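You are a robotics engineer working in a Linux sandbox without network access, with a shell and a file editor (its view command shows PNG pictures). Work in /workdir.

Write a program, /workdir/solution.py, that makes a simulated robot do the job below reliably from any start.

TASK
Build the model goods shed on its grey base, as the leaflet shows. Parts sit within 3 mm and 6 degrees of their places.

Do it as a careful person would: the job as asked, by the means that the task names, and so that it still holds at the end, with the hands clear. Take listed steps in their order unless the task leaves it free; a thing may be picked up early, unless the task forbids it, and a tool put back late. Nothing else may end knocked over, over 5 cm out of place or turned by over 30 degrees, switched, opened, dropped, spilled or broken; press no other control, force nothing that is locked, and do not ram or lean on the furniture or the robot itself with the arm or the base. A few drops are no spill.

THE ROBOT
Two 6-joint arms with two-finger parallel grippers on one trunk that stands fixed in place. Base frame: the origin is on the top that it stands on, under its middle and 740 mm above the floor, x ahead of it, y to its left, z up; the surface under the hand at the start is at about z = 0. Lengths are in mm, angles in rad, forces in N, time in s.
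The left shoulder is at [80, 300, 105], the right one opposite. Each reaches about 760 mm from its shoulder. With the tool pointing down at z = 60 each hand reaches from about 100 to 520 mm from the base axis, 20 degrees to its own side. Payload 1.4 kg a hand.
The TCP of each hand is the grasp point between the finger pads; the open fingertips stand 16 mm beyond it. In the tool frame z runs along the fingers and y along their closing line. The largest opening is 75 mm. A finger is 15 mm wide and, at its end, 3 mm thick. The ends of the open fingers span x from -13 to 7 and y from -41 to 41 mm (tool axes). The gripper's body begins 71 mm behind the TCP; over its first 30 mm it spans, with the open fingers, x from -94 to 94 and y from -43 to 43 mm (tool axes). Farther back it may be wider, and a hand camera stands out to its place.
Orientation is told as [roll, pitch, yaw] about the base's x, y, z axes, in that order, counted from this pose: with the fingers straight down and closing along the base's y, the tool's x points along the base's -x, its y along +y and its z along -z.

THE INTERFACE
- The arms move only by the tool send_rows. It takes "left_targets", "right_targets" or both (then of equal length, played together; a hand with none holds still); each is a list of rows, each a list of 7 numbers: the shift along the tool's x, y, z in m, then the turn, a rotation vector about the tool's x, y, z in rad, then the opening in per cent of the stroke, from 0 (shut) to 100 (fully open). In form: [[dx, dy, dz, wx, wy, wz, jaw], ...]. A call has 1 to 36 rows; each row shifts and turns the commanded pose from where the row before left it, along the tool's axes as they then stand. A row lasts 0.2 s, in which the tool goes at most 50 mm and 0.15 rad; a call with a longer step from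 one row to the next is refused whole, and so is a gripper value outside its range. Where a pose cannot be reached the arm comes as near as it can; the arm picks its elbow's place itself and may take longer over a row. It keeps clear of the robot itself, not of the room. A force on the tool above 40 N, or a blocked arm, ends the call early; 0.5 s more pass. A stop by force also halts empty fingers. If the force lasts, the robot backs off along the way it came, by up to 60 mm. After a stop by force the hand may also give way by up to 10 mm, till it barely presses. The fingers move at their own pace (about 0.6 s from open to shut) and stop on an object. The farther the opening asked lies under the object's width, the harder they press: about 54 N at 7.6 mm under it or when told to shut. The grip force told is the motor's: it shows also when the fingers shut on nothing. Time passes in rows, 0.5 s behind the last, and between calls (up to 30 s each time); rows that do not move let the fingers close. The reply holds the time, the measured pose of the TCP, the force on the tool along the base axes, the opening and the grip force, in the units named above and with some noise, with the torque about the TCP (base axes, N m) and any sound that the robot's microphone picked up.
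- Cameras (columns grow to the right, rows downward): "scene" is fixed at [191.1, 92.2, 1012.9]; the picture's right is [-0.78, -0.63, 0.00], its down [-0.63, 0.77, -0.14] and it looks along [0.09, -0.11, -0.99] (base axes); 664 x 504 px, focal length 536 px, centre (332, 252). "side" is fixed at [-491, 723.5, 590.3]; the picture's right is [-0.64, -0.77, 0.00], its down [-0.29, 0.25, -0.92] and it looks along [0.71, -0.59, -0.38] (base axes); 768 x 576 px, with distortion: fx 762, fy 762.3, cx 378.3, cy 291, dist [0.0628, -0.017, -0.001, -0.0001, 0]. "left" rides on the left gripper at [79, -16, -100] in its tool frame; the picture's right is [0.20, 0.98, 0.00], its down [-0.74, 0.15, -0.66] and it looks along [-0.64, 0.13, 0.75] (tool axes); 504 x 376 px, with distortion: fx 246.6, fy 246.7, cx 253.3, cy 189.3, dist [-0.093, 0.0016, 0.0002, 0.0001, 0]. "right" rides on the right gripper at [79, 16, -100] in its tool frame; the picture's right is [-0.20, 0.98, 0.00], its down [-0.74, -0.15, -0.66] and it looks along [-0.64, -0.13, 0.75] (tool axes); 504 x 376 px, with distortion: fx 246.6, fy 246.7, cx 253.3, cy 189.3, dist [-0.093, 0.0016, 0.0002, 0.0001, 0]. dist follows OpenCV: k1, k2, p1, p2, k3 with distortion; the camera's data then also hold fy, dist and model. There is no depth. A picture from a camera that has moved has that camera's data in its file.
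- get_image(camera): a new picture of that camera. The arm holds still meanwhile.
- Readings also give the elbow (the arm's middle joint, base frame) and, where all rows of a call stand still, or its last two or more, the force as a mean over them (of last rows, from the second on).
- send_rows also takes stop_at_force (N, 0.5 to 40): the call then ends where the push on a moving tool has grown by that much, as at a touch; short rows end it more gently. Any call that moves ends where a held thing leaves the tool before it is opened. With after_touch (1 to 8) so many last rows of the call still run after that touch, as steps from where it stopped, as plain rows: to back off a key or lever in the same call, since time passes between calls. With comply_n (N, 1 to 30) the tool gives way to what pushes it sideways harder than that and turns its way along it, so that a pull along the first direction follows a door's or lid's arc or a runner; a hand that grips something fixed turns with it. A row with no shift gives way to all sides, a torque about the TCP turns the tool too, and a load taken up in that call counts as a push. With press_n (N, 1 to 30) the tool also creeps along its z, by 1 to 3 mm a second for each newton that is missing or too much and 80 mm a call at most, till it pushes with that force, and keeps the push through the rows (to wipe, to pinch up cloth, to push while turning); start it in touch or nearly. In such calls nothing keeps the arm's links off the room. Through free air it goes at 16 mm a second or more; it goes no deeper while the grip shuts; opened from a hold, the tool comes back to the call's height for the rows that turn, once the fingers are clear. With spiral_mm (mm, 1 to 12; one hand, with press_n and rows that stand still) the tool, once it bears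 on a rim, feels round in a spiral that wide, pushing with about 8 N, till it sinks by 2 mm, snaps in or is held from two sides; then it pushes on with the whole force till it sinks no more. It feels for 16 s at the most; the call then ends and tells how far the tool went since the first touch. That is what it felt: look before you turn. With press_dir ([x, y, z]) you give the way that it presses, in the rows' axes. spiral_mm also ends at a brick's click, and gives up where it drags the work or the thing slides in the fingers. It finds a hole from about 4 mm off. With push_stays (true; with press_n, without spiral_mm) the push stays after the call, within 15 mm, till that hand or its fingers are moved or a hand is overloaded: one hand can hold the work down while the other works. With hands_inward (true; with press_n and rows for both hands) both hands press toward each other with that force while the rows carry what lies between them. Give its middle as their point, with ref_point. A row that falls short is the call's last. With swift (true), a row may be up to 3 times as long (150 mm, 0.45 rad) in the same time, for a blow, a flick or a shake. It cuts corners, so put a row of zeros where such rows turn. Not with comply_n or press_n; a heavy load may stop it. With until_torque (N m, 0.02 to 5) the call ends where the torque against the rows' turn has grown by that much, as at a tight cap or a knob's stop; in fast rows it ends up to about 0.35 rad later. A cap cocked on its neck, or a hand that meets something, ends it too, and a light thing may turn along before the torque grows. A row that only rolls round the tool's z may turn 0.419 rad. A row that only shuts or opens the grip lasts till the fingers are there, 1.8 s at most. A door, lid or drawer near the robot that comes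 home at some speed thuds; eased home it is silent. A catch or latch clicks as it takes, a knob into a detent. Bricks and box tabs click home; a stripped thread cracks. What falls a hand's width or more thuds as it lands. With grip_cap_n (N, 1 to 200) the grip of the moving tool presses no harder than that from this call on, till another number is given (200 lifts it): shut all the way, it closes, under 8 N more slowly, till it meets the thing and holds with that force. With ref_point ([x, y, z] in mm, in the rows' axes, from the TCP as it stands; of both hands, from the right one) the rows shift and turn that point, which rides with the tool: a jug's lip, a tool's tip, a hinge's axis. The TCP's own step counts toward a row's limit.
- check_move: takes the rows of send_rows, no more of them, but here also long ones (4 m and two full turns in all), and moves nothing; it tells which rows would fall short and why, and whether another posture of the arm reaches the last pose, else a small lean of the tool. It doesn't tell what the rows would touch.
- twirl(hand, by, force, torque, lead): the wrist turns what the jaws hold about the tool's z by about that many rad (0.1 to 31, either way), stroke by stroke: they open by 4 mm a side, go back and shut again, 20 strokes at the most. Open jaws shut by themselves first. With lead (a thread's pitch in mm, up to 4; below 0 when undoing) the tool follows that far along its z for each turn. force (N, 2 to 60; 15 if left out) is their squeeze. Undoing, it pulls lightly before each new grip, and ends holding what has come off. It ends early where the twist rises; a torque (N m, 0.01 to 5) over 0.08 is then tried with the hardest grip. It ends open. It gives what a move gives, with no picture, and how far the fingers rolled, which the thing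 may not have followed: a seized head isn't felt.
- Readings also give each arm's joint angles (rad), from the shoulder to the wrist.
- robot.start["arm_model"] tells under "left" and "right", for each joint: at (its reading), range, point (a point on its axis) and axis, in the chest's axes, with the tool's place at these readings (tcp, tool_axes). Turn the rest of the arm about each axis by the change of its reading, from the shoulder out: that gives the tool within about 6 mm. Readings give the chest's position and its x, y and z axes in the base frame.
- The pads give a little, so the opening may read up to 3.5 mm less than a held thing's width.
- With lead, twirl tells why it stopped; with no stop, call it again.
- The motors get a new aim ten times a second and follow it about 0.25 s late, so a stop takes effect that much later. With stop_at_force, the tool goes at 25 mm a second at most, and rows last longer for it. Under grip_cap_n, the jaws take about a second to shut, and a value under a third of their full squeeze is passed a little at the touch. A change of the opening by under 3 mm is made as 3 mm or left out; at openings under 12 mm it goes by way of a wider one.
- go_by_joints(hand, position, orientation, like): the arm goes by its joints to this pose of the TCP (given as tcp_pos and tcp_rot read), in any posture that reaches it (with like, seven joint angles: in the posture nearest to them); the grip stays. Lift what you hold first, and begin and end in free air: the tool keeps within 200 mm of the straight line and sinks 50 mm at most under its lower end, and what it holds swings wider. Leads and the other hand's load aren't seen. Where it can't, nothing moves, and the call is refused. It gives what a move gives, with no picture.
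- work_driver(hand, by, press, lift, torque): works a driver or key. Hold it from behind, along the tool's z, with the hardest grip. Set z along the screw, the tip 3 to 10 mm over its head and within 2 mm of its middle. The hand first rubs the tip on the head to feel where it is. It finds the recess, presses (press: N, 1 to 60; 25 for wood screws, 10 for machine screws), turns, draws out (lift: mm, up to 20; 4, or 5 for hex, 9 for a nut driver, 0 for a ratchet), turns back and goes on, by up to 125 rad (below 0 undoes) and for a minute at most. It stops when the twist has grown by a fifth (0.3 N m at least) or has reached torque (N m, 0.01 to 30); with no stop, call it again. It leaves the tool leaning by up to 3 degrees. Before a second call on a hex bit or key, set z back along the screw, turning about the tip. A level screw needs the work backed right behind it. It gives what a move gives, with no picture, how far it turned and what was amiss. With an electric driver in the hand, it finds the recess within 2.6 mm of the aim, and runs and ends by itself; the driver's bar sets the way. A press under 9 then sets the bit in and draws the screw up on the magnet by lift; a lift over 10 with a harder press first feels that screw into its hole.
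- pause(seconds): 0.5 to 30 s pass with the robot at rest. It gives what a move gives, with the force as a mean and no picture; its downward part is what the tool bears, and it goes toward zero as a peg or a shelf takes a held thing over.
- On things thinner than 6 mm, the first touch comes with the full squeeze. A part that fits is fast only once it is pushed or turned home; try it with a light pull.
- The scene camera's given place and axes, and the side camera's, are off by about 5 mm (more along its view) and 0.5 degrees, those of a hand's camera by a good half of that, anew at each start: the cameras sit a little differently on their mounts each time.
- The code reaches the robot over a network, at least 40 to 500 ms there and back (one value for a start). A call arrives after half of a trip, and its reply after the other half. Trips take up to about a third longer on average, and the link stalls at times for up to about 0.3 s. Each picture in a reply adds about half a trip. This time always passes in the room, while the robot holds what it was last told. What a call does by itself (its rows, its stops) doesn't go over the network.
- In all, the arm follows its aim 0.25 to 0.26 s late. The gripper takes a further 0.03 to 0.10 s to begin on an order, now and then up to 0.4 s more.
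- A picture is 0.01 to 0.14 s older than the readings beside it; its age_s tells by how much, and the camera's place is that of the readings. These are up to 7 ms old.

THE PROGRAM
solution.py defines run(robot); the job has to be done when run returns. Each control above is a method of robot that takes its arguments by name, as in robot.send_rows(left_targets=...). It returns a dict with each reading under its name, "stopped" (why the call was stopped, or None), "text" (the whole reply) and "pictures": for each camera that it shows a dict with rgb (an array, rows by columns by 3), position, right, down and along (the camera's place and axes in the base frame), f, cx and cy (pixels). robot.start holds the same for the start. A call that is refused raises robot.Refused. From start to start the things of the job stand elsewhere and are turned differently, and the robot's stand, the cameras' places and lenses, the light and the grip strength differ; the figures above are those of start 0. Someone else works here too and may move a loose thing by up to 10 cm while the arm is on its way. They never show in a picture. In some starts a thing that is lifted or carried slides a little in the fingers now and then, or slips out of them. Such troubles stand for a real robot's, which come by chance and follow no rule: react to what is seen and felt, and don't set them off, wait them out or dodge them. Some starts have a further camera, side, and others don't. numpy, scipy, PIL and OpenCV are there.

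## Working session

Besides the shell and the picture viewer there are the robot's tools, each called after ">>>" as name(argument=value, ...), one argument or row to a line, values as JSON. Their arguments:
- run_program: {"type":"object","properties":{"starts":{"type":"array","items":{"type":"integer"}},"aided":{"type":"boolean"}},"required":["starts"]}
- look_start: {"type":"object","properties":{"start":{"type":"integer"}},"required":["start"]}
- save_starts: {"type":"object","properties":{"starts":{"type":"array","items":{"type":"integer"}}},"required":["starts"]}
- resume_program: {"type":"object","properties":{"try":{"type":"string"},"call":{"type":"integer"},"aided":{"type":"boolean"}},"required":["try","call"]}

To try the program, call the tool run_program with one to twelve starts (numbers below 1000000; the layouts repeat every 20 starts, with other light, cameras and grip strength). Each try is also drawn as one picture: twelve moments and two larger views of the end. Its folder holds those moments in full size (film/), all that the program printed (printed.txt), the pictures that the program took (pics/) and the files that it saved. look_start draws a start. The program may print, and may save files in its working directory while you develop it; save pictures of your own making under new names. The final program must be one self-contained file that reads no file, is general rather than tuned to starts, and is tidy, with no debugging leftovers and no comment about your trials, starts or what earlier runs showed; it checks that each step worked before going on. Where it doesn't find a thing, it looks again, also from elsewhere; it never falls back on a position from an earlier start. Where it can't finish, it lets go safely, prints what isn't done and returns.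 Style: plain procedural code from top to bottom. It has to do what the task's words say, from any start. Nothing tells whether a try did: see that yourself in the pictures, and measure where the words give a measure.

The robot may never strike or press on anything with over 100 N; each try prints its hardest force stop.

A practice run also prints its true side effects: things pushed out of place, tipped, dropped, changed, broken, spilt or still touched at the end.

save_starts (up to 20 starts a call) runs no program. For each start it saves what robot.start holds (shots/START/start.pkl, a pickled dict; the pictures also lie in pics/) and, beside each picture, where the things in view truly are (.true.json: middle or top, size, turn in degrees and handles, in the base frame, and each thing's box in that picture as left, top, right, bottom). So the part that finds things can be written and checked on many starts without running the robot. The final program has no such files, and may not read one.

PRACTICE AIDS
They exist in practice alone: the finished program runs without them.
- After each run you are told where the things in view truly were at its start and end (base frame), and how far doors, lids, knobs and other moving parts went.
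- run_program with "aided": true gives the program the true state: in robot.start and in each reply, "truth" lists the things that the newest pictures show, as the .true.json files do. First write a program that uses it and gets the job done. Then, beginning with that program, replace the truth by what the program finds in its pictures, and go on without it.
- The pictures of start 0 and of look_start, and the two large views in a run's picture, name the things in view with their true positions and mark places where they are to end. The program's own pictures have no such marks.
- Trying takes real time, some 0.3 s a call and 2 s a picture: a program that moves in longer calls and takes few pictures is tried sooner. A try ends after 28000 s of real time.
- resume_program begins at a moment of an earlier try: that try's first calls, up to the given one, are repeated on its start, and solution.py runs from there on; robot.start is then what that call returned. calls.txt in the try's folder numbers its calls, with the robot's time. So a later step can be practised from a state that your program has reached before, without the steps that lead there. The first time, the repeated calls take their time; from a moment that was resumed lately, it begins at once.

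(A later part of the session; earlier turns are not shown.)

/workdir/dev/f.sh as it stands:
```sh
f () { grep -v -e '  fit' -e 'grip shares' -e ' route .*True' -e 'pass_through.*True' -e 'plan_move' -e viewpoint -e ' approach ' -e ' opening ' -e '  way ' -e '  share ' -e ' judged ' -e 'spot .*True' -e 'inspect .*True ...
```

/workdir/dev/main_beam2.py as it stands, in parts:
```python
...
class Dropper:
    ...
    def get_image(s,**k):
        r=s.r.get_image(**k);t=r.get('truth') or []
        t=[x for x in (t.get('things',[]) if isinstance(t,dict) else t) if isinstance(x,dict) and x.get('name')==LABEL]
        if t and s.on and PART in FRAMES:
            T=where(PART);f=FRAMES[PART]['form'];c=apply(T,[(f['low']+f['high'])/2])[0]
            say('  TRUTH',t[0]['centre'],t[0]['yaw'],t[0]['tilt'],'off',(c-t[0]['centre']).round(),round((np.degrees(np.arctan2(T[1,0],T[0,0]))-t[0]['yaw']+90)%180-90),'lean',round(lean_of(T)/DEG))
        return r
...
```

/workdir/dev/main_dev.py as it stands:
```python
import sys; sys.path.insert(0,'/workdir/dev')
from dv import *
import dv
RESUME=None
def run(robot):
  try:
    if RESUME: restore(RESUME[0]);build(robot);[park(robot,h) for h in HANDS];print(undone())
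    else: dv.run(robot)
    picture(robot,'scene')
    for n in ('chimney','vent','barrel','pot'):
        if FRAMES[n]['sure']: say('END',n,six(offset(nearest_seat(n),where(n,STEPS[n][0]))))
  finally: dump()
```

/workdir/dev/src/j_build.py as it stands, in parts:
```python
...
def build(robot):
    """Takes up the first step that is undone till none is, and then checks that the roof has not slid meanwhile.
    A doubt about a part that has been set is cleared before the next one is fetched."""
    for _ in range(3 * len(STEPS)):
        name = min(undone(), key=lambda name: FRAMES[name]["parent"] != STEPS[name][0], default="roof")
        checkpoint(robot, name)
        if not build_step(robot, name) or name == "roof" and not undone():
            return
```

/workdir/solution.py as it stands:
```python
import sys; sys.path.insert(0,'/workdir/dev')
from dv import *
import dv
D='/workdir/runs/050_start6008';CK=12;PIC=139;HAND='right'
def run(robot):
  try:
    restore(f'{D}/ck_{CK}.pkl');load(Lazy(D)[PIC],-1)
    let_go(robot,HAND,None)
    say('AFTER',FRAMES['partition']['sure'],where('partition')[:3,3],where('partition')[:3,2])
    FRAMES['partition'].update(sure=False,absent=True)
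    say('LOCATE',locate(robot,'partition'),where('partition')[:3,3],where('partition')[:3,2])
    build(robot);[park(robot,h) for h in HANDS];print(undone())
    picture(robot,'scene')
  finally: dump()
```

```bash
cd /workdir/dev; sed -i 's/for _ in range(3 \* len(STEPS)):/for _ in range(5 * len(STEPS)):/' src/j_build.py; . ./f.sh; t=$(grep -m1 'STEP beam' ../runs/050_start6009/say.txt | sed 's/\].*//; s/\[//'); f ../runs/050_start6009 $t $((t+175)) 125 | grep -v -e carry -e 'take ' -e ' grip \[.*\] \[' | head -40; f ../runs/050_start6009 627 720 125 | grep -e lowered -e seen -e seated -e STEP | head -12
```

```text
[995] CHECKPOINT 13 clock 910.5
[995] seated? beam True [ 295.05 -222.09 -97.95 0.08 0.01 -38.64] [0.22 0.65 0.27 0.1 0.07 0.1 ]
[995] STEP beam left 0.48 tilt 10 lean 0 [-34.34 0. 20.79] 10 0.52 base [-10. 0. 98.] 0
[1018] seen True [-3.49 -2.04 40.46 -0.5 0.99 0.37] 41.8 [0.46 0.25 0.57] grip [-0.15 0. 0.58 0.01 -0.11 -0. ]
[1023] seen True [ 0.99 -0.31 17.43 0.09 -0. -0.12] 17.4 [0.42 0.22 0.6 ] grip [-0.22 0. 0.5 0. -0.07 -0. ]
[1028] lowered, by readings [ 4.66 -0.27 9.36 0.13 -1.63 -0.18] 11.5 [0. 0.] 0 missed [-0.01 -0.45]
[1030] seen True [ 5.21 -0.63 9.78 0.16 -1.68 -0.17] 12.0 [0.42 0.2 0.63] grip [-0.21 -0.01 0.47 0. -0.06 -0.04]
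[1039] seen True [-1.1 0.9 18.13 0.07 -0.5 -0.15] 18.8 [0.47 0.21 0.75] grip [-0.25 -0.01 0.46 0.01 -0.05 -0.06]
[1044] lowered, by readings [-3.41 1.73 13.68 1. -0.59 0.16] 14.6 [-2.5 0.47] 0 missed [0.07 0.67]
[1048] seen True [-3.49 1.81 13.16 1.06 -0.35 0.14] 13.7 [0.46 0.21 0.74] grip [-0.2 -0.01 0.33 -0.01 0.03 -0.04]
[1055] seen True [-1.9 0.47 17.36 0.25 -0.16 0.07] 17.6 [0.47 0.22 0.81] grip [-0.23 -0. 0.22 -0.01 -0.05 -0.08]
[1060] lowered, by readings [ 4.25 -0.01 10.42 0.47 -1.52 -0.25] 12.5 [-0.76 -0.23] 0 missed [ 0.27 -0.02]
[1061] seen True [ 4.79 -0.25 9.86 0.42 -1.57 -0.23] 12.0 [0.47 0.21 0.8 ] grip [-0.2 -0. 0.23 -0.02 -0.12 -0.11]
[1068] seen True [-1.98 -0.17 18.3 0.18 -0.31 0. ] 18.7 [0.48 0.22 0.85] grip [-0.17 -0. 0.25 -0.03 -0.16 -0.13]
[1073] lowered, by readings [-2.35 0.75 3.41 -0.04 0.2 0.07] 3.7 [-2.5 -0.1] 0 missed [0.27 0.36]
[1074] seen True [-2.59 0.25 2.9 -0.13 0.23 0.05] 3.2 [0.44 0.21 0.84] grip [-0.11 -0. 0.24 -0.01 -0.14 -0.15]
[1077] lowered, by readings [-4.02 -0.25 0.55 0.15 -0.11 0.1 ] 0.7 [-2.5 -0.1] 0 missed [0.27 0.36]
[1078] seen True [-3.79 0.07 0.69 0.21 -0.01 0.1 ] 0.7 [0.45 0.21 0.84] grip [-0.14 -0. 0.21 -0.02 -0.14 -0.15]
[1086] seen True [-1.08 1.01 18.04 0.12 -0.22 0.08] 18.3 [0.47 0.23 0.89] grip [-0.17 0. 0.19 -0.02 -0.16 -0.16]
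[1091] lowered, by readings [ 2.39 -0.67 12.8 0.42 -1.58 -0.06] 14.9 [-0.6 -0.23] 0 missed [-0.15 -0.27]
[1093] seen True [ 2.81 -0.8 12.23 0.44 -1.58 -0.03] 14.4 [0.48 0.23 0.88] grip [-0.16 0. 0.16 -0.02 -0.15 -0.16]
[1103] seen True [-1.93 0.44 16.15 -0.13 -0.09 0.06] 16.3 [0.49 0.24 0.93] grip [-0.21 0.01 0.15 -0.02 -0.26 -0.17]
[1107] lowered, by readings [-2.35 0.58 2.48 -0.34 0.23 0.01] 2.8 [-2.01 0.52] 0 missed [-0.32 0.41]
[1109] seen True [-2.61 0.67 1.53 -0.37 0.43 -0.07] 2.1 [0.46 0.23 0.91] grip [-0.12 -0. 0.21 -0.01 -0.17 -0.2 ]
[1118] seen True [-0.13 0.8 16.18 0.01 0.03 0.16] 16.2 [0.48 0.24 0.95] grip [-0.16 0. 0.19 -0. -0.14 -0.2 ]
[1122] lowered, by readings [-0.57 0.07 2.19 -0.08 0.2 0.04] 2.5 [-0.7 0.31] 0 missed [-0.31 -0.26]
[1124] seen True [-0.6 0.22 1.86 -0.13 0.22 0.03] 2.2 [0.45 0.23 0.92] grip [-0.13 -0. 0.18 0.01 -0.12 -0.22]
[1124] TAPS beam 7
[1124] insert left beam base -> True 114.2s
[1143] gauged beam right [ -52. -168. 253.] [-0.38 -0.12 0.72 0.44 -0. -0.04] [0.35 0.94 0.88]
[1150] gauged beam right [104. 46. 279.] [-0.42 0.16 0.48 0.56 0.04 -0.05] [0.21 0.33 0.31]
[1150] gauge beam base -> None 21.4s
[1150] seated? beam True [-0.42 0.16 0.48 0.56 0.04 -0.05] [0.21 0.33 0.31 1.42 0.29 0.21]
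[1150] build_step beam -> True 155.5s
[1150] NOTE recheck partition False [ 0.38 -0.37 0.35 0.06 0.09 0.04]
[1155] locate partition -> True 5.0s
[1155] seated? partition True [-0.46 -0.37 0.35 0.05 0.09 0.29] [0.22 0.25 0.08 0.06 0.07 0.41]
[1155] build_step partition -> True 5.0s
[1156] CHECKPOINT 14 clock 1059.0
[1156] seated? roof True [235.84 125.44 -75.13 0.02 0.02 -3.49] [0.14 0.21 0.19 0.06 0.05 0.05]
[627] seated? gable 2 True [102.31 343.3 -13.63 -0.01 0.08 89.69] [0.2 0.29 0.19 0.14 0.1 0.16]
[627] STEP gable 2 left 0.34 tilt -20 lean 0 [ 0. 0. 42.] 5.5 1.0 base [58. 0. 54.] 0
[658] seen True [ 2.71 -11.87 47.34 -0.2 -6.36 0.07] 51.3 [0.27 0.24 0.36] grip [-0.43 0.03 0.65 0.03 -0.27 -0.04]
[663] seen True [ 0.87 -1.46 31.93 -0.12 -6.34 0.22] 35.9 [0.29 0.22 0.34] grip [-0.36 0.03 0.55 0.05 -0.26 -0.05]
[671] lowered, by readings [ 0.88 -1.65 10.94 -0.34 -0.37 -0.07] 11.2 [0. 0.] -1 missed [ 0.57 -1.49]
[672] seen True [ 0.78 -1.53 9.88 -0.37 -0.37 -0.15] 10.1 [0.3 0.2 0.31] grip [-0.29 0.02 0.52 0.08 -0.2 -0.07]
[676] lowered, by readings [ 1.14 -0.9 -5.83 -0.09 -0.3 -0.19] -5.6 [0. 0.] -1 missed [ 0.57 -1.49]
[677] seen True [ 1.39 -1.46 -6.18 -0.22 -0.25 -0.16] -6.0 [0.34 0.2 0.3 ] grip [-0.28 0.02 0.51 0.09 -0.19 -0.09]
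[683] seated? gable 2 True [ 1.63 -1.1 13.62 -0.8 -0.72 0.59] [1.22 0.45 2.64 0.37 0.81 0.37]
[683] STEP gable 2 right 0.99 tilt 9 lean 0 [ 0. 0. 54.] 5.5 1.0 base [58. 0. 18.] 0
[718] seen True [ 0.04 -0.12 94.4 -0.15 6.07 -0.1 ] 98.2 [0.34 0.26 0.37] grip [ 0.13 0.07 -0.71 0.11 -0.34 0.17]
```

```bash
cd /workdir/dev; cp main_dev.py ../solution.py; rm -rf src_057; cp -r src src_057; df -h /workdir | tail -1
```

```text
/dev/vda        252G   30G   52G  37% /
```

>>> run_program(
  starts=[6010,6011,6012,6013,6014,6015,6016,6017,6018,6019,6028,6048],
)

```text
start 6010: the program ran to its end; ended at 1539 s after 687 calls; force stops 0; side effects: none; picture: runs/057_start6010/film.png
truly, at the start (base frame, mm): goods shed base middle [264.0, -71.0, 10.0], turned -100.0 degrees; grooved timber post middle [160.0, -227.0, 41.0], turned -90.0 degrees; grooved timber post middle [160.0, -275.0, 41.0], turned -90.0 degrees; grooved timber post middle [160.0, -323.0, 41.0], turned -90.0 degrees; grooved timber post middle [210.0, -227.0, 41.0], turned -90.0 degrees; grooved timber post middle [210.0, -275.0, 41.0], turned -90.0 degrees; grooved timber post middle [210.0, -323.0, 41.0], turned -90.0 degrees; door panel middle [161.0, 127.0, 35.0], turned -90.0 degrees; window panel middle [207.0, 127.0, 35.0], turned -90.0 degrees; window panel middle [253.0, 127.0, 35.0], turned -90.0 degrees; plain brick panel middle [299.0, 127.0, 35.0], turned -90.0 degrees; plastered partition middle [161.0, 217.0, 50.0], turned -90.0 degrees; brick gable middle [230.0, 217.0, 50.0], turned -90.0 degrees; brick gable middle [300.0, 217.0, 50.0], turned -90.0 degrees; ridge beam middle [355.0, 227.0, 8.0], turned -63.0 degrees; slate roof middle [339.0, -324.0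, 26.0], turned -13.0 degrees
truly, at the end (base frame, mm): goods shed base middle [265.0, -71.0, 10.0], turned -100.0 degrees; grooved timber post middle [306.0, -68.0, 42.0], turned -10.0 degrees; grooved timber post middle [215.0, -121.0, 42.0], turned -100.0 degrees; grooved timber post middle [294.0, -135.0, 42.0], turned 80.0 degrees; grooved timber post middle [239.0, 13.0, 42.0], turned 169.0 degrees; grooved timber post middle [318.0, -1.0, 42.0], turned -10.0 degrees; grooved timber post middle [227.0, -54.0, 42.0], turned 80.0 degrees; door panel middle [233.0, -21.0, 49.0], turned -100.0 degrees; window panel middle [300.0, -102.0, 49.0], turned -100.0 degrees; window panel middle [221.0, -88.0, 49.0], turned -100.0 degrees; plain brick panel middle [312.0, -34.0, 49.0], turned -100.0 degrees; plastered partition middle [266.0, -61.0, 64.0], turned -9.0 degrees; brick gable middle [278.0, 6.0, 64.0], turned -10.0 degrees; brick gable middle [255.0, -129.0, 64.0], turned 170.0 degrees; ridge beam middle [266.0, -61.0, 106.0], turned -100.0 degrees; slate roof middle [267.0, -60.0, 101.0], turned -100.0 degrees
The shed is built.

start 6011: the program ran to its end; ended at 1594 s after 679 calls; force stops 0; side effects: none; picture: runs/057_start6011/film.png
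truly, at the start (base frame, mm): goods shed base middle [263.0, -55.0, 10.0], turned 112.0 degrees; grooved timber post middle [260.0, -227.0, 41.0], turned -90.0 degrees; grooved timber post middle [260.0, -275.0, 41.0], turned -90.0 degrees; grooved timber post middle [260.0, -323.0, 41.0], turned -90.0 degrees; grooved timber post middle [310.0, -227.0, 41.0], turned -90.0 degrees; grooved timber post middle [310.0, -275.0, 41.0], turned -90.0 degrees; grooved timber post middle [310.0, -323.0, 41.0], turned -90.0 degrees; door panel middle [261.0, 127.0, 35.0], turned -90.0 degrees; window panel middle [307.0, 127.0, 35.0], turned -90.0 degrees; window panel middle [353.0, 127.0, 35.0], turned -90.0 degrees; plain brick panel middle [399.0, 127.0, 35.0], turned -90.0 degrees; plastered partition middle [261.0, 217.0, 50.0], turned -90.0 degrees; brick gable middle [330.0, 217.0, 50.0], turned -90.0 degrees; brick gable middle [400.0, 217.0, 50.0], turned -90.0 degrees; ridge beam middle [455.0, 3.0, 8.0], turned 85.0 degrees; slate roof middle [410.0, -278.0, 26.0], turned -96.0 degrees
truly, at the end (base frame, mm): goods shed base middle [263.0, -55.0, 10.0], turned 112.0 degrees; grooved timber post middle [229.0, -79.0, 42.0], turned -68.0 degrees; grooved timber post middle [278.0, 14.0, 42.0], turned 22.0 degrees; grooved timber post middle [204.0, -16.0, 42.0], turned 112.0 degrees; grooved timber post middle [329.0, -113.0, 42.0], turned 22.0 degrees; grooved timber post middle [254.0, -142.0, 42.0], turned -68.0 degrees; grooved timber post middle [303.0, -49.0, 42.0], turned 112.0 degrees; door panel middle [316.0, -82.0, 49.0], turned -69.0 degrees; window panel middle [217.0, -46.0, 49.0], turned -68.0 degrees; window panel middle [290.0, -17.0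, 49.0], turned -68.0 degrees; plain brick panel middle [242.0, -111.0, 49.0], turned -68.0 degrees; plastered partition middle [266.0, -64.0, 64.0], turned -158.0 degrees; brick gable middle [291.0, -128.0, 64.0], turned -158.0 degrees; brick gable middle [241.0, -1.0, 64.0], turned -158.0 degrees; ridge beam middle [266.0, -64.0, 106.0], turned 112.0 degrees; slate roof middle [266.0, -65.0, 101.0], turned 112.0 degrees
The shed is built.

start 6012: the program ran to its end; ended at 1568 s after 658 calls; force stops 0; side effects: none; picture: runs/057_start6012/film.png
truly, at the start (base frame, mm): goods shed base middle [118.0, -569.0, 10.0], turned -118.0 degrees; grooved timber post middle [260.0, -527.0, 41.0], turned -90.0 degrees; grooved timber post middle [260.0, -575.0, 41.0], turned -90.0 degrees; grooved timber post middle [260.0, -623.0, 41.0], turned -90.0 degrees; grooved timber post middle [310.0, -527.0, 41.0], turned -90.0 degrees; grooved timber post middle [310.0, -575.0, 41.0], turned -90.0 degrees; grooved timber post middle [310.0, -623.0, 41.0], turned -90.0 degrees; door panel middle [261.0, -173.0, 35.0], turned -90.0 degrees; window panel middle [307.0, -173.0, 35.0], turned -90.0 degrees; window panel middle [353.0, -173.0, 35.0], turned -90.0 degrees; plain brick panel middle [399.0, -173.0, 35.0], turned -90.0 degrees; plastered partition middle [261.0, -83.0, 50.0], turned -90.0 degrees; brick gable middle [330.0, -83.0, 50.0], turned -90.0 degrees; brick gable middle [400.0, -83.0, 50.0], turned -90.0 degrees; ridge beam middle [475.0, -60.0, 8.0], turned -127.0 degrees; slate roof middle [358.0, -372.0, 26.0], turned 37.0 degrees
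truly, at the end (base frame, mm): goods shed base middle [118.0, -569.0, 10.0], turned -118.0 degrees; grooved timber post middle [158.0, -579.0, 42.0], turned 152.0 degrees; grooved timber post middle [55.0, -601.0, 42.0], turned 62.0 degrees; grooved timber post middle [126.0, -639.0, 42.0], turned -118.0 degrees; grooved timber post middle [120.0, -481.0, 42.0], turned 152.0 degrees; grooved timber post middle [190.0, -520.0, 42.0], turned 152.0 degrees; grooved timber post middle [88.0, -541.0, 42.0], turned -118.0 degrees; door panel middle [104.0, -511.0, 49.0], turned 62.0 degrees; window panel middle [142.0, -609.0, 49.0], turned 62.0 degrees; window panel middle [72.0, -571.0, 49.0], turned 62.0 degrees; plain brick panel middle [174.0, -549.0, 49.0], turned 61.0 degrees; plastered partition middle [123.0, -560.0, 64.0], turned 151.0 degrees; brick gable middle [155.0, -500.0, 64.0], turned 151.0 degrees; brick gable middle [91.0, -621.0, 64.0], turned 152.0 degrees; ridge beam middle [123.0, -560.0, 106.0], turned 62.0 degrees; slate roof middle [123.0, -559.0, 101.0], turned -118.0 degrees
The shed is built.

start 6013: the program ran to its end; ended at 1516 s after 625 calls; force stops 0; side effects: none; picture: runs/057_start6013/film.png
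truly, at the start (base frame, mm): goods shed base middle [270.0, -10.0, 10.0], turned -88.0 degrees; grooved timber post middle [210.0, -177.0, 41.0], turned -90.0 degrees; grooved timber post middle [210.0, -225.0, 41.0], turned -90.0 degrees; grooved timber post middle [210.0, -273.0, 41.0], turned -90.0 degrees; grooved timber post middle [260.0, -177.0, 41.0], turned -90.0 degrees; grooved timber post middle [260.0, -225.0, 41.0], turned -90.0 degrees; grooved timber post middle [260.0, -273.0, 41.0], turned -90.0 degrees; door panel middle [211.0, 177.0, 35.0], turned -90.0 degrees; window panel middle [257.0, 177.0, 35.0], turned -90.0 degrees; window panel middle [303.0, 177.0, 35.0], turned -90.0 degrees; plain brick panel middle [349.0, 177.0, 35.0], turned -90.0 degrees; plastered partition middle [211.0, 267.0, 50.0], turned -90.0 degrees; brick gable middle [280.0, 267.0, 50.0], turned -90.0 degrees; brick gable middle [350.0, 267.0, 50.0], turned -90.0 degrees; ridge beam middle [427.0, 160.0, 8.0], turned -125.0 degrees; slate roof middle [416.0, -203.0, 26.0], turned -87.0 degrees
truly, at the end (base frame, mm): goods shed base middle [270.0, -10.0, 10.0], turned -88.0 degrees; grooved timber post middle [309.0, 1.0, 42.0], turned -88.0 degrees; grooved timber post middle [232.0, -69.0, 42.0], turned 2.0 degrees; grooved timber post middle [312.0, -67.0, 42.0], turned 2.0 degrees; grooved timber post middle [227.0, 67.0, 42.0], turned 92.0 degrees; grooved timber post middle [307.0, 69.0, 42.0], turned -88.0 degrees; grooved timber post middle [229.0, -1.0, 42.0], turned -88.0 degrees; door panel middle [228.0, 33.0, 49.0], turned -88.0 degrees; window panel middle [311.0, -33.0, 49.0], turned -88.0 degrees; window panel middle [230.0, -35.0, 49.0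], turned -88.0 degrees; plain brick panel middle [309.0, 36.0, 49.0], turned -89.0 degrees; plastered partition middle [269.0, 0.0, 64.0], turned 2.0 degrees; brick gable middle [267.0, 68.0, 64.0], turned -178.0 degrees; brick gable middle [271.0, -68.0, 64.0], turned -178.0 degrees; ridge beam middle [269.0, 0.0, 106.0], turned -88.0 degrees; slate roof middle [269.0, 1.0, 101.0], turned -88.0 degrees
The shed is built.

start 6014: the program ran to its end; ended at 1615 s after 704 calls; force stops 0; side effects: none; picture: runs/057_start6014/film.png
truly, at the start (base frame, mm): goods shed base middle [334.0, -56.0, 10.0], turned -105.0 degrees; grooved timber post middle [210.0, -227.0, 41.0], turned -90.0 degrees; grooved timber post middle [210.0, -275.0, 41.0], turned -90.0 degrees; grooved timber post middle [210.0, -323.0, 41.0], turned -90.0 degrees; grooved timber post middle [260.0, -227.0, 41.0], turned -90.0 degrees; grooved timber post middle [260.0, -275.0, 41.0], turned -90.0 degrees; grooved timber post middle [260.0, -323.0, 41.0], turned -90.0 degrees; door panel middle [211.0, 127.0, 35.0], turned -90.0 degrees; window panel middle [257.0, 127.0, 35.0], turned -90.0 degrees; window panel middle [303.0, 127.0, 35.0], turned -90.0 degrees; plain brick panel middle [349.0, 127.0, 35.0], turned -90.0 degrees; plastered partition middle [211.0, 217.0, 50.0], turned -90.0 degrees; brick gable middle [280.0, 217.0, 50.0], turned -90.0 degrees; brick gable middle [350.0, 217.0, 50.0], turned -90.0 degrees; ridge beam middle [400.0, 159.0, 8.0], turned 77.0 degrees; slate roof middle [409.0, -312.0, 26.0], turned -91.0 degrees
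truly, at the end (base frame, mm): goods shed base middle [334.0, -56.0, 10.0], turned -105.0 degrees; grooved timber post middle [375.0, -57.0, 42.0], turned -15.0 degrees; grooved timber post middle [280.0, -102.0, 42.0], turned -105.0 degrees; grooved timber post middle [358.0, -123.0, 42.0], turned 75.0 degrees; grooved timber post middle [315.0, 30.0, 42.0], turned -105.0 degrees; grooved timber post middle [393.0, 9.0, 42.0], turned -105.0 degrees; grooved timber post middle [298.0, -36.0, 42.0], turned -15.0 degrees; door panel middle [307.0, -3.0, 49.0], turned -105.0 degrees; window panel middle [366.0, -90.0, 49.0], turned -105.0 degrees; window panel middle [290.0, -69.0, 49.0], turned -105.0 degrees; plain brick panel middle [384.0, -23.0, 49.0], turned -105.0 degrees; plastered partition middle [337.0, -46.0, 64.0], turned -15.0 degrees; brick gable middle [354.0, 20.0, 64.0], turned 165.0 degrees; brick gable middle [319.0, -112.0, 64.0], turned 165.0 degrees; ridge beam middle [337.0, -47.0, 106.0], turned 75.0 degrees; slate roof middle [337.0, -46.0, 101.0], turned -104.0 degrees
The shed is built.

start 6015: the program ran to its end; ended at 1743 s after 738 calls; force stops 0; side effects: none; picture: runs/057_start6015/film.png
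truly, at the start (base frame, mm): goods shed base middle [382.0, -14.0, 10.0], turned -92.0 degrees; grooved timber post middle [260.0, -177.0, 41.0], turned -90.0 degrees; grooved timber post middle [260.0, -225.0, 41.0], turned -90.0 degrees; grooved timber post middle [260.0, -273.0, 41.0], turned -90.0 degrees; grooved timber post middle [310.0, -177.0, 41.0], turned -90.0 degrees; grooved timber post middle [310.0, -225.0, 41.0], turned -90.0 degrees; grooved timber post middle [310.0, -273.0, 41.0], turned -90.0 degrees; door panel middle [261.0, 177.0, 35.0], turned -90.0 degrees; window panel middle [307.0, 177.0, 35.0], turned -90.0 degrees; window panel middle [353.0, 177.0, 35.0], turned -90.0 degrees; plain brick panel middle [399.0, 177.0, 35.0], turned -90.0 degrees; plastered partition middle [261.0, 267.0, 50.0], turned -90.0 degrees; brick gable middle [330.0, 267.0, 50.0], turned -90.0 degrees; brick gable middle [400.0, 267.0, 50.0], turned -90.0 degrees; ridge beam middle [442.0, 188.0, 8.0], turned -85.0 degrees; slate roof middle [433.0, -231.0, 26.0], turned 108.0 degrees
truly, at the end (base frame, mm): goods shed base middle [382.0, -14.0, 10.0], turned -92.0 degrees; grooved timber post middle [423.0, -5.0, 42.0], turned 178.0 degrees; grooved timber post middle [340.0, -70.0, 42.0], turned -2.0 degrees; grooved timber post middle [420.0, -73.0, 42.0], turned -2.0 degrees; grooved timber post middle [345.0, 66.0, 42.0], turned 178.0 degrees; grooved timber post middle [425.0, 63.0, 42.0], turned -92.0 degrees; grooved timber post middle [342.0, -2.0, 42.0], turned 178.0 degrees; door panel middle [343.0, 33.0, 49.0], turned -92.0 degrees; window panel middle [422.0, -40.0, 49.0], turned -92.0 degrees; window panel middle [341.0, -36.0, 49.0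], turned -93.0 degrees; plain brick panel middle [424.0, 30.0, 49.0], turned -92.0 degrees; plastered partition middle [382.0, -3.0, 64.0], turned -2.0 degrees; brick gable middle [385.0, 65.0, 64.0], turned 178.0 degrees; brick gable middle [380.0, -72.0, 64.0], turned 178.0 degrees; ridge beam middle [382.0, -3.0, 106.0], turned -92.0 degrees; slate roof middle [382.0, -3.0, 101.0], turned -92.0 degrees
The shed is built.

start 6016: the program ran to its end; ended at 1923 s after 717 calls; force stops 0; side effects: none; picture: runs/057_start6016/film.png
truly, at the start (base frame, mm): goods shed base middle [321.0, 19.0, 10.0], turned 3.0 degrees; grooved timber post middle [210.0, -127.0, 41.0], turned -90.0 degrees; grooved timber post middle [210.0, -175.0, 41.0], turned -90.0 degrees; grooved timber post middle [210.0, -223.0, 41.0], turned -90.0 degrees; grooved timber post middle [260.0, -127.0, 41.0], turned -90.0 degrees; grooved timber post middle [260.0, -175.0, 41.0], turned -90.0 degrees; grooved timber post middle [260.0, -223.0, 41.0], turned -90.0 degrees; door panel middle [211.0, 227.0, 35.0], turned -90.0 degrees; window panel middle [257.0, 227.0, 35.0], turned -90.0 degrees; window panel middle [303.0, 227.0, 35.0], turned -90.0 degrees; plain brick panel middle [349.0, 227.0, 35.0], turned -90.0 degrees; plastered partition middle [211.0, 317.0, 50.0], turned -90.0 degrees; brick gable middle [280.0, 317.0, 50.0], turned -90.0 degrees; brick gable middle [350.0, 317.0, 50.0], turned -90.0 degrees; ridge beam middle [431.0, 215.0, 8.0], turned -90.0 degrees; slate roof middle [397.0, -170.0, 26.0], turned -103.0 degrees
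truly, at the end (base frame, mm): goods shed base middle [321.0, 19.0, 10.0], turned 3.0 degrees; grooved timber post middle [309.0, 59.0, 42.0], turned -178.0 degrees; grooved timber post middle [381.0, -18.0, 42.0], turned -178.0 degrees; grooved timber post middle [377.0, 62.0, 42.0], turned -88.0 degrees; grooved timber post middle [245.0, -24.0, 42.0], turned -87.0 degrees; grooved timber post middle [241.0, 56.0, 42.0], turned 3.0 degrees; grooved timber post middle [312.0, -21.0, 42.0], turned 93.0 degrees; door panel middle [279.0, -23.0, 49.0], turned 3.0 degrees; window panel middle [343.0, 60.0, 49.0], turned 3.0 degrees; window panel middle [346.0, -19.0, 49.0], turned 2.0 degrees; plain brick panel middle [276.0, 58.0, 49.0], turned -177.0 degrees; plastered partition middle [311.0, 19.0, 64.0], turned 92.0 degrees; brick gable middle [243.0, 16.0, 64.0], turned 92.0 degrees; brick gable middle [379.0, 22.0, 64.0], turned 93.0 degrees; ridge beam middle [314.0, 19.0, 106.0], turned 3.0 degrees; slate roof middle [311.0, 19.0, 101.0], turned 3.0 degrees
The shed is built.

start 6017: the program ran to its end; ended at 1555 s after 673 calls; force stops 0; side effects: none; picture: runs/057_start6017/film.png
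truly, at the start (base frame, mm): goods shed base middle [332.0, -43.0, 10.0], turned -87.0 degrees; grooved timber post middle [260.0, -227.0, 41.0], turned -90.0 degrees; grooved timber post middle [260.0, -275.0, 41.0], turned -90.0 degrees; grooved timber post middle [260.0, -323.0, 41.0], turned -90.0 degrees; grooved timber post middle [310.0, -227.0, 41.0], turned -90.0 degrees; grooved timber post middle [310.0, -275.0, 41.0], turned -90.0 degrees; grooved timber post middle [310.0, -323.0, 41.0], turned -90.0 degrees; door panel middle [261.0, 127.0, 35.0], turned -90.0 degrees; window panel middle [307.0, 127.0, 35.0], turned -90.0 degrees; window panel middle [353.0, 127.0, 35.0], turned -90.0 degrees; plain brick panel middle [399.0, 127.0, 35.0], turned -90.0 degrees; plastered partition middle [261.0, 217.0, 50.0], turned -90.0 degrees; brick gable middle [330.0, 217.0, 50.0], turned -90.0 degrees; brick gable middle [400.0, 217.0, 50.0], turned -90.0 degrees; ridge beam middle [468.0, 227.0, 8.0], turned 90.0 degrees; slate roof middle [427.0, -279.0, 26.0], turned -84.0 degrees
truly, at the end (base frame, mm): goods shed base middle [332.0, -43.0, 10.0], turned -87.0 degrees; grooved timber post middle [371.0, -31.0, 42.0], turned -87.0 degrees; grooved timber post middle [295.0, -104.0, 42.0], turned -87.0 degrees; grooved timber post middle [375.0, -99.0, 42.0], turned -87.0 degrees; grooved timber post middle [287.0, 32.0, 42.0], turned -87.0 degrees; grooved timber post middle [367.0, 37.0, 42.0], turned -87.0 degrees; grooved timber post middle [291.0, -35.0, 42.0], turned -177.0 degrees; door panel middle [289.0, -1.0, 49.0], turned -86.0 degrees; window panel middle [373.0, -66.0, 49.0], turned -87.0 degrees; window panel middle [293.0, -69.0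, 49.0], turned -87.0 degrees; plain brick panel middle [369.0, 4.0, 49.0], turned -87.0 degrees; plastered partition middle [331.0, -33.0, 64.0], turned 3.0 degrees; brick gable middle [327.0, 35.0, 64.0], turned -177.0 degrees; brick gable middle [334.0, -102.0, 64.0], turned 3.0 degrees; ridge beam middle [331.0, -33.0, 106.0], turned -87.0 degrees; slate roof middle [331.0, -33.0, 101.0], turned -87.0 degrees
The shed is built.

start 6018: the program ran to its end; ended at 1743 s after 680 calls; force stops 0; side effects: none; picture: runs/057_start6018/film.png
truly, at the start (base frame, mm): goods shed base middle [341.0, -64.0, 10.0], turned 94.0 degrees; grooved timber post middle [260.0, -227.0, 41.0], turned -90.0 degrees; grooved timber post middle [260.0, -275.0, 41.0], turned -90.0 degrees; grooved timber post middle [260.0, -323.0, 41.0], turned -90.0 degrees; grooved timber post middle [310.0, -227.0, 41.0], turned -90.0 degrees; grooved timber post middle [310.0, -275.0, 41.0], turned -90.0 degrees; grooved timber post middle [310.0, -323.0, 41.0], turned -90.0 degrees; door panel middle [261.0, 127.0, 35.0], turned -90.0 degrees; window panel middle [307.0, 127.0, 35.0], turned -90.0 degrees; window panel middle [353.0, 127.0, 35.0], turned -90.0 degrees; plain brick panel middle [399.0, 127.0, 35.0], turned -90.0 degrees; plastered partition middle [261.0, 217.0, 50.0], turned -90.0 degrees; brick gable middle [330.0, 217.0, 50.0], turned -90.0 degrees; brick gable middle [400.0, 217.0, 50.0], turned -90.0 degrees; ridge beam middle [172.0, 119.0, 8.0], turned -76.0 degrees; slate roof middle [423.0, -284.0, 26.0], turned 7.0 degrees
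truly, at the end (base frame, mm): goods shed base middle [341.0, -64.0, 10.0], turned 94.0 degrees; grooved timber post middle [302.0, -78.0, 42.0], turned -86.0 degrees; grooved timber post middle [376.0, -3.0, 42.0], turned -86.0 degrees; grooved timber post middle [297.0, -10.0, 42.0], turned 4.0 degrees; grooved timber post middle [387.0, -139.0, 42.0], turned -175.0 degrees; grooved timber post middle [307.0, -146.0, 42.0], turned 95.0 degrees; grooved timber post middle [382.0, -71.0, 42.0], turned 96.0 degrees; door panel middle [385.0, -106.0, 49.0], turned -85.0 degrees; window panel middle [299.0, -44.0, 49.0], turned -86.0 degrees; window panel middle [379.0, -37.0, 49.0], turned -85.0 degrees; plain brick panel middle [304.0, -112.0, 49.0], turned -85.0 degrees; plastered partition middle [341.0, -75.0, 64.0], turned 4.0 degrees; brick gable middle [347.0, -143.0, 64.0], turned -176.0 degrees; brick gable middle [336.0, -6.0, 64.0], turned 5.0 degrees; slate roof middle [341.0, -74.0, 101.0], turned 95.0 degrees; brick chimney middle [337.0, -23.0, 139.0], turned 5.0 degrees
The shed is built.

start 6019: the program ran to its end; ended at 1818 s after 776 calls; force stops 0; side effects: none; picture: runs/057_start6019/film.png
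truly, at the start (base frame, mm): goods shed base middle [332.0, -52.0, 10.0], turned -92.0 degrees; grooved timber post middle [260.0, -227.0, 41.0], turned -90.0 degrees; grooved timber post middle [260.0, -275.0, 41.0], turned -90.0 degrees; grooved timber post middle [260.0, -323.0, 41.0], turned -90.0 degrees; grooved timber post middle [310.0, -227.0, 41.0], turned -90.0 degrees; grooved timber post middle [310.0, -275.0, 41.0], turned -90.0 degrees; grooved timber post middle [310.0, -323.0, 41.0], turned -90.0 degrees; door panel middle [261.0, 127.0, 35.0], turned -90.0 degrees; window panel middle [307.0, 127.0, 35.0], turned -90.0 degrees; window panel middle [353.0, 127.0, 35.0], turned -90.0 degrees; plain brick panel middle [399.0, 127.0, 35.0], turned -90.0 degrees; plastered partition middle [261.0, 217.0, 50.0], turned -90.0 degrees; brick gable middle [330.0, 217.0, 50.0], turned -90.0 degrees; brick gable middle [400.0, 217.0, 50.0], turned -90.0 degrees; ridge beam middle [203.0, 225.0, 8.0], turned -115.0 degrees; slate roof middle [418.0, -274.0, 26.0], turned -75.0 degrees
truly, at the end (base frame, mm): goods shed base middle [332.0, -52.0, 10.0], turned -92.0 degrees; grooved timber post middle [373.0, -43.0, 42.0], turned -2.0 degrees; grooved timber post middle [290.0, -108.0, 42.0], turned -1.0 degrees; grooved timber post middle [371.0, -111.0, 42.0], turned -2.0 degrees; grooved timber post middle [295.0, 28.0, 42.0], turned -92.0 degrees; grooved timber post middle [375.0, 25.0, 42.0], turned 178.0 degrees; grooved timber post middle [292.0, -40.0, 42.0], turned 88.0 degrees; window panel middle [291.0, -74.0, 49.0], turned -92.0 degrees; plain brick panel middle [374.0, -8.0, 49.0], turned -92.0 degrees; plastered partition middle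 [332.0, -42.0, 64.0], turned -3.0 degrees; brick gable middle [334.0, 27.0, 64.0], turned -2.0 degrees; brick gable middle [330.0, -110.0, 64.0], turned 178.0 degrees; ridge beam middle [333.0, -42.0, 106.0], turned 88.0 degrees; slate roof middle [332.0, -41.0, 101.0], turned -92.0 degrees; brick chimney middle [331.0, -91.0, 139.0], turned -2.0 degrees; chimney pot middle [331.0, -92.0, 165.0], turned -45.0 degrees
The shed is built.

start 6028: the program ran to its end; ended at 1680 s after 678 calls; force stops 0; side effects: none; picture: runs/057_start6028/film.png
truly, at the start (base frame, mm): goods shed base middle [319.0, -52.0, 10.0], turned -84.0 degrees; grooved timber post middle [260.0, -227.0, 41.0], turned -90.0 degrees; grooved timber post middle [260.0, -275.0, 41.0], turned -90.0 degrees; grooved timber post middle [260.0, -323.0, 41.0], turned -90.0 degrees; grooved timber post middle [310.0, -227.0, 41.0], turned -90.0 degrees; grooved timber post middle [310.0, -275.0, 41.0], turned -90.0 degrees; grooved timber post middle [310.0, -323.0, 41.0], turned -90.0 degrees; door panel middle [261.0, 127.0, 35.0], turned -90.0 degrees; window panel middle [307.0, 127.0, 35.0], turned -90.0 degrees; window panel middle [353.0, 127.0, 35.0], turned -90.0 degrees; plain brick panel middle [399.0, 127.0, 35.0], turned -90.0 degrees; plastered partition middle [261.0, 217.0, 50.0], turned -90.0 degrees; brick gable middle [330.0, 217.0, 50.0], turned -90.0 degrees; brick gable middle [400.0, 217.0, 50.0], turned -90.0 degrees; ridge beam middle [464.0, 218.0, 8.0], turned -87.0 degrees; slate roof middle [431.0, -299.0, 26.0], turned -85.0 degrees
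truly, at the end (base frame, mm): goods shed base middle [319.0, -52.0, 10.0], turned -83.0 degrees; grooved timber post middle [358.0, -37.0, 42.0], turned 6.0 degrees; grooved timber post middle [286.0, -114.0, 42.0], turned 7.0 degrees; grooved timber post middle [366.0, -105.0, 42.0], turned -174.0 degrees; grooved timber post middle [270.0, 21.0, 42.0], turned 7.0 degrees; grooved timber post middle [350.0, 30.0, 42.0], turned -174.0 degrees; grooved timber post middle [278.0, -47.0, 42.0], turned 97.0 degrees; door panel middle [275.0, -12.0, 49.0], turned -83.0 degrees; window panel middle [361.0, -71.0, 49.0], turned -84.0 degrees; window panel middle [282.0, -80.0, 49.0], turned -83.0 degrees; plain brick panel middle [354.0, -3.0, 49.0], turned -84.0 degrees; plastered partition middle [318.0, -42.0, 64.0], turned 6.0 degrees; brick gable middle [310.0, 26.0, 64.0], turned -174.0 degrees; brick gable middle [326.0, -110.0, 64.0], turned 6.0 degrees; ridge beam middle [318.0, -42.0, 106.0], turned 97.0 degrees; slate roof middle [318.0, -41.0, 101.0], turned -83.0 degrees
The shed is built.

start 6048: the program ran to its end; ended at 1515 s after 664 calls; force stops 0; side effects: none; picture: runs/057_start6048/film.png
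truly, at the start (base frame, mm): goods shed base middle [319.0, -52.0, 10.0], turned -84.0 degrees; grooved timber post middle [260.0, -227.0, 41.0], turned -90.0 degrees; grooved timber post middle [260.0, -275.0, 41.0], turned -90.0 degrees; grooved timber post middle [260.0, -323.0, 41.0], turned -90.0 degrees; grooved timber post middle [310.0, -227.0, 41.0], turned -90.0 degrees; grooved timber post middle [310.0, -275.0, 41.0], turned -90.0 degrees; grooved timber post middle [310.0, -323.0, 41.0], turned -90.0 degrees; door panel middle [261.0, 127.0, 35.0], turned -90.0 degrees; window panel middle [307.0, 127.0, 35.0], turned -90.0 degrees; window panel middle [353.0, 127.0, 35.0], turned -90.0 degrees; plain brick panel middle [399.0, 127.0, 35.0], turned -90.0 degrees; plastered partition middle [261.0, 217.0, 50.0], turned -90.0 degrees; brick gable middle [330.0, 217.0, 50.0], turned -90.0 degrees; brick gable middle [400.0, 217.0, 50.0], turned -90.0 degrees; ridge beam middle [464.0, 218.0, 8.0], turned -87.0 degrees; slate roof middle [431.0, -299.0, 26.0], turned -85.0 degrees
truly, at the end (base frame, mm): goods shed base middle [319.0, -52.0, 10.0], turned -84.0 degrees; grooved timber post middle [358.0, -37.0, 42.0], turned -84.0 degrees; grooved timber post middle [286.0, -114.0, 42.0], turned -174.0 degrees; grooved timber post middle [366.0, -105.0, 42.0], turned 96.0 degrees; grooved timber post middle [270.0, 21.0, 42.0], turned 7.0 degrees; grooved timber post middle [350.0, 30.0, 42.0], turned -84.0 degrees; grooved timber post middle [278.0, -46.0, 42.0], turned -174.0 degrees; door panel middle [274.0, -12.0, 49.0], turned -83.0 degrees; window panel middle [361.0, -70.0, 49.0], turned -84.0 degrees; window panel middle [282.0, -79.0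, 49.0], turned -84.0 degrees; plain brick panel middle [354.0, -3.0, 49.0], turned -84.0 degrees; plastered partition middle [318.0, -42.0, 64.0], turned 6.0 degrees; brick gable middle [309.0, 26.0, 64.0], turned -173.0 degrees; brick gable middle [326.0, -109.0, 64.0], turned 7.0 degrees; ridge beam middle [318.0, -41.0, 106.0], turned 97.0 degrees; slate roof middle [318.0, -41.0, 101.0], turned -83.0 degrees
The shed is built.
```

```bash
cd /workdir/dev; for d in ../runs/057*; do echo "== $d $(tail -1 $d/say.txt | cut -c1-7)"; grep -e TAPS $d/say.txt | sed 's/.*TAPS //; s/ \([0-9]*\)$/:\1/' | grep -v ':[12]$' | tr '\n' ',' ; grep -e TAPS $d/say.txt | sed 's/.*TAPS //; s/ [0-9]*$//' | sort | uniq -d | tr '\n' ';'; echo; grep -e 'False' -e 'NOTE' $d/say.txt | grep -v -e slid -e 'spot ' -e 'recheck' | cut -c1-110 | head -5; done; . ./f.sh; t=$(grep -m1 'TAPS beam' ../runs/057_start6016/say.txt | sed 's/\].*//; s/\[//'); f ../runs/057_start6016 $((t-3)) $((t+420)) 125 | grep -v -e carry -e 'take ' -e '\] grip \[.*\] \[' -e 'lowered' -e 'build_step' -e 'insert ' -e 'gauge ' | head -50
```

```text
== ../runs/057_start6010 [1531] 
post 3:3,roof;
== ../runs/057_start6011 [1553] 

== ../runs/057_start6012 [1564] 

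[1318] take right vent -> False 6.4s
== ../runs/057_start6013 [1527] 

== ../runs/057_start6014 [1653] 
roof:3,
[1046] NOTE dropped roof [ 404.71 -310.36   73.76] stopped in row 11 (right hand): the held thing left the too
[1047] take right roof -> False 14.1s
== ../runs/057_start6015 [1720] 
post 4:5,gable 2;
[1199]   seated? beam False [-0.74  0.29  0.25  0.19 -0.07 -0.39] [0.22 0.27 0.3  1.18 0.25 0.2 ]
== ../runs/057_start6016 [1756] 

[1517] take right vent -> False 30.6s
== ../runs/057_start6017 [1566] 
post 6:4,
== ../runs/057_start6018 [1671] 

[258] NOTE ends -12.0
== ../runs/057_start6019 [1743] 
beam;window 2;
== ../runs/057_start6028 [1636] 

== ../runs/057_start6048 [1519] 

[1108] seen True [-0.23 -0.82 -0.37 -0.12 0.01 -0.08] -0.3 [0.43 0.15 0.52] grip [-0.42 0.08 1.67 -0.03 0.1 -0.14]
[1108] TAPS beam 2
[1124] gauged beam left [-90. 131. 273.] [-0.49 -0.71 0.42 -0.03 0.32 0.17] [0.68 0.77 0.97]
[1139] gauged beam right [ 71. -141. 249.] [-0.31 -0.52 0.21 -0.26 0.04 -0.02] [0.43 0.3 0.22]
[1150] gauged beam right [-115. -99. 264.] [ 0.01 -0.56 0.19 -0.33 0.11 -0.13] [0.22 0.25 0.2 ]
[1150] seated? beam True [ 0.01 -0.56 0.19 -0.33 0.11 -0.13] [0.22 0.25 0.2 1.15 0.19 0.18]
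[1151] CHECKPOINT 14 clock 1149.0
[1151] seated? roof True [ 77.47 -192.13 -75.43 0.07 0.04 -105.25] [0.14 0.15 0.14 0.05 0.04 0.05]
[1151] STEP roof left 0.26 tilt 40 lean 0 [-52.79 0. 52.89] 21.8 0.72 base [-10. 0. 75.] 0
[1195] rise cut 100 4 12 6.4
[1215] seen True [-4.65 0.59 18.23 0.13 1.06 -0.95] 19.9 [0.41 0.19 0.31] grip [ 3.14 -0.06 0.65 0.14 0. 0.12]
[1221] seen True [-3.47 1.05 13. 0.1 1.03 -0.23] 14.6 [0.36 0.16 0.28] grip [ 3.09 -0.07 0.71 0.15 0.01 0.13]
[1231] seen True [-2.11 -0.1 2.55 -0.26 0.68 -0.2 ] 3.8 [0.38 0.29 0.4 ] grip [ 3.02 -0.07 0.74 0.15 0.03 0.13]
[1237] seen True [ 2.06 0.45 0.97 -0.25 -0.88 0.05] 2.5 [0.4 0.38 0.43] grip [ 2.98 -0.08 0.77 0.15 0.03 0.13]
[1248] seen True [-3.46 1.52 10.1 0.75 0.91 0. ] 12.1 [0.41 0.28 0.35] grip [ 2.94 -0.08 0.85 0.15 0.03 0.13]
[1256] seen True [-2.31 -0.11 2.93 0.18 0.52 -0.3 ] 3.9 [0.4 0.33 0.39] grip [ 2.9 -0.07 0.87 0.14 0.04 0.13]
[1262] seen True [-0.4 0.28 0.46 -0.34 -0.39 -0.17] 1.4 [0.4 0.38 0.41] grip [ 2.88 -0.07 0.87 0.13 0.05 0.12]
[1262] TAPS roof 2
[1290] gauged roof right [ -98. -148. 265.] [-0.37 -0.04 -0.1 -0.2 -0.15 -0.07] [0.36 0.47 0.48]
[1311] gauged roof left [-37. 117. 305.] [-0.26 0.16 0.03 -0.06 -0.04 0.03] [0.18 0.23 0.3 ]
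[1311] seated? roof True [-0.26 0.16 0.03 -0.06 -0.04 0.03] [0.18 0.23 0.3 0.2 0.14 0.13]
[1312] CHECKPOINT 15 clock 1316.1
[1312] seated? chimney True [-217.77 -38.63 -117.9 0.07 -0.02 23.01] [0.31 0.49 0.48 0.18 0.15 0.19]
[1312] STEP chimney right 0.61 tilt 30 lean 0 [ 0. 0. 36.] 21.8 0.89 roof [50. 0. 43.2] 0
[1348] seen True [ 0.07 -0.28 39.27 0. 0.13 -0.13] 39.3 [0.24 0.35 0.23] grip [-1.18 -0.02 0.31 -0.05 -0.26 0.06]
[1354] seen True [ 0.84 0.43 12.11 0.07 0.34 -0.26] 12.2 [0.19 0.35 0.22] grip [-1.23 -0.01 0.22 -0.12 -0.43 0.09]
[1363] seen True [ 0.26 0.69 0.44 -0.11 0.16 -0.09] 0.5 [0.19 0.42 0.25] grip [-1.18 -0.01 0.15 -0.13 -0.55 0.07]
[1363] TAPS chimney 1
[1378] gauged chimney right [ -11. -105. 271.] [-0.43 -0.1 0.89 0.5 0.26 0.2 ] [0.39 0.61 0.67]
[1385] gauged chimney right [-98. 45. 245.] [-0.26 0.36 0.32 0.39 0.31 0.28] [0.27 0.28 0.22]
[1385] seated? chimney True [-0.26 0.36 0.32 0.39 0.31 0.28] [0.27 0.28 0.22 0.4 0.37 0.61]
[1387] CHECKPOINT 16 clock 1401.7
[1387] seated? vent True [ 187.3 -68.01 -118.14 0.03 0.08 -88.95] [0.39 0.35 0.31 0.12 0.12 0.25]
[1387] STEP vent right 0.56 tilt 20 lean 0 [ 4.1 -0. 34.28] 17.0 0.65 roof [-47. 0. 43.2] 0
[1404] rise cut 100 11 12 10.8
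[1417] seen True [-0.25 -1.05 40.12 -0.32 0.17 0.17] 40.2 [0.43 0.22 0.39] grip [ 0.79 -0.04 1.39 0.07 -0.04 -0.06]
[1422] seen True [ 0.1 -0.7 14.14 0.26 -0.16 0.19] 14.2 [0.45 0.2 0.4 ] grip [ 0.82 -0.04 1.39 0.08 -0.05 -0.08]
[1430] seen True [-0.6 -0.23 -0.27 0.14 0.04 0.24] -0.2 [0.5 0.2 0.43] grip [ 0.85 -0.03 1.47 0.09 -0.07 -0.09]
[1430] TAPS vent 1
[1448] gauged vent right [-169. -57. 250.] [-2.13 -0.62 0.98 -0.16 -0. 89.99] [0.95 1.34 1.38]
[1463] gauged vent left [-79. 131. 252.] [-3.93 -1.89 -1.37 0.33 -0.81 89.99] [0.51 0.6 0.27]
[1479] gauged vent right [ -65. -113. 267.] [ 3.86 1.85 -1.35 -0.8 -0.58 -89.73] [0.5 0.59 0.27]
[1486] gauged vent right [ 11. -126. 232.] [ 3.87 1.85 -1.45 -0.84 -0.59 -89.75] [0.49 0.59 0.27]
[1486] seated? vent True [ 3.87 1.85 -1.45 -0.84 -0.59 -89.75] [0.49 0.59 0.27 1.46 1.62 1.22]
[1487] STEP vent right 0.55 tilt 19 lean 0 [ 4.1 -0. 34.28] 17.0 0.65 roof [-47. 0. 43.2] 0
[1526] gauged vent right [ -8. -128. 238.] [-0.44 -0.68 0.42 -1.71 1.23 0.38] [0.57 0.92 0.66]
```

```bash
cd /workdir/dev; cat > main_truth.py <<'EOF'
import numpy as np
def run(robot):
    seen={}
    for cam in ('scene','left','right'):
        for t in robot.get_image(camera=cam).get('truth',[]):
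            seen[(t['name'],tuple(np.round(np.array(t['centre'])/20)))]=t
    b=[t for t in seen.values() if 'base' in t['name']][0];a=np.radians(b['yaw']);R=np.array([[np.cos(a),-np.sin(a)],[np.sin(a),np.cos(a)]])
    for t in seen.values():
        p=(np.array(t['centre'][:2])-b['centre'][:2])@R
        if abs(p).max()<100 and t['centre'][2]>60: print(t['name'][:14],p.round(1),t['centre'][2],'tilt',t.get('tilt'),end='; ')
EOF
cp main_truth.py ../solution.py; D=../runs/057_start6016; awk -F'[][]' '$2>=1210 && $2<=1315' $D/say.txt | grep -o -e '^\[[0-9]*\]   fit [0-9]*' -e 'seen True.\{45\}' | uniq | awk '!/fit/ || !s[$3]++' | tr '\n' ' ' | sed 's/  */ /g'; echo; grep get_image $D/calls.txt | awk '{print NR-1":"$1}' | sed -n '128,150p' | tr '\n' ' '
```

```text
[1210] fit 128 seen True [-4.65 0.59 18.23 0.13 1.06 -0.95] 19.9 [ [1219] fit 129 seen True [-3.47 1.05 13. 0.1 1.03 -0.23] 14.6 [ [1228] fit 130 seen True [-2.11 -0.1 2.55 -0.26 0.68 -0.2 ] 3.8 [0 [1236] fit 131 seen True [ 2.06 0.45 0.97 -0.25 -0.88 0.05] 2.5 [0 [1246] fit 132 seen True [-3.46 1.52 10.1 0.75 0.91 0. ] 12.1 [ [1254] fit 133 seen True [-2.31 -0.11 2.93 0.18 0.52 -0.3 ] 3.9 [0 [1261] fit 134 seen True [-0.4 0.28 0.46 -0.34 -0.39 -0.17] 1.4 [0 [1269] fit 135 [1290] fit 136 [1311] fit 137 
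127:467 128:474 129:476 130:479 131:481 132:484 133:487 134:489 135:493 136:500 137:507 138:515 139:517 140:524 141:526 142:529 143:533 144:536 145:539 146:543 147:545 148:547 149:554 
```

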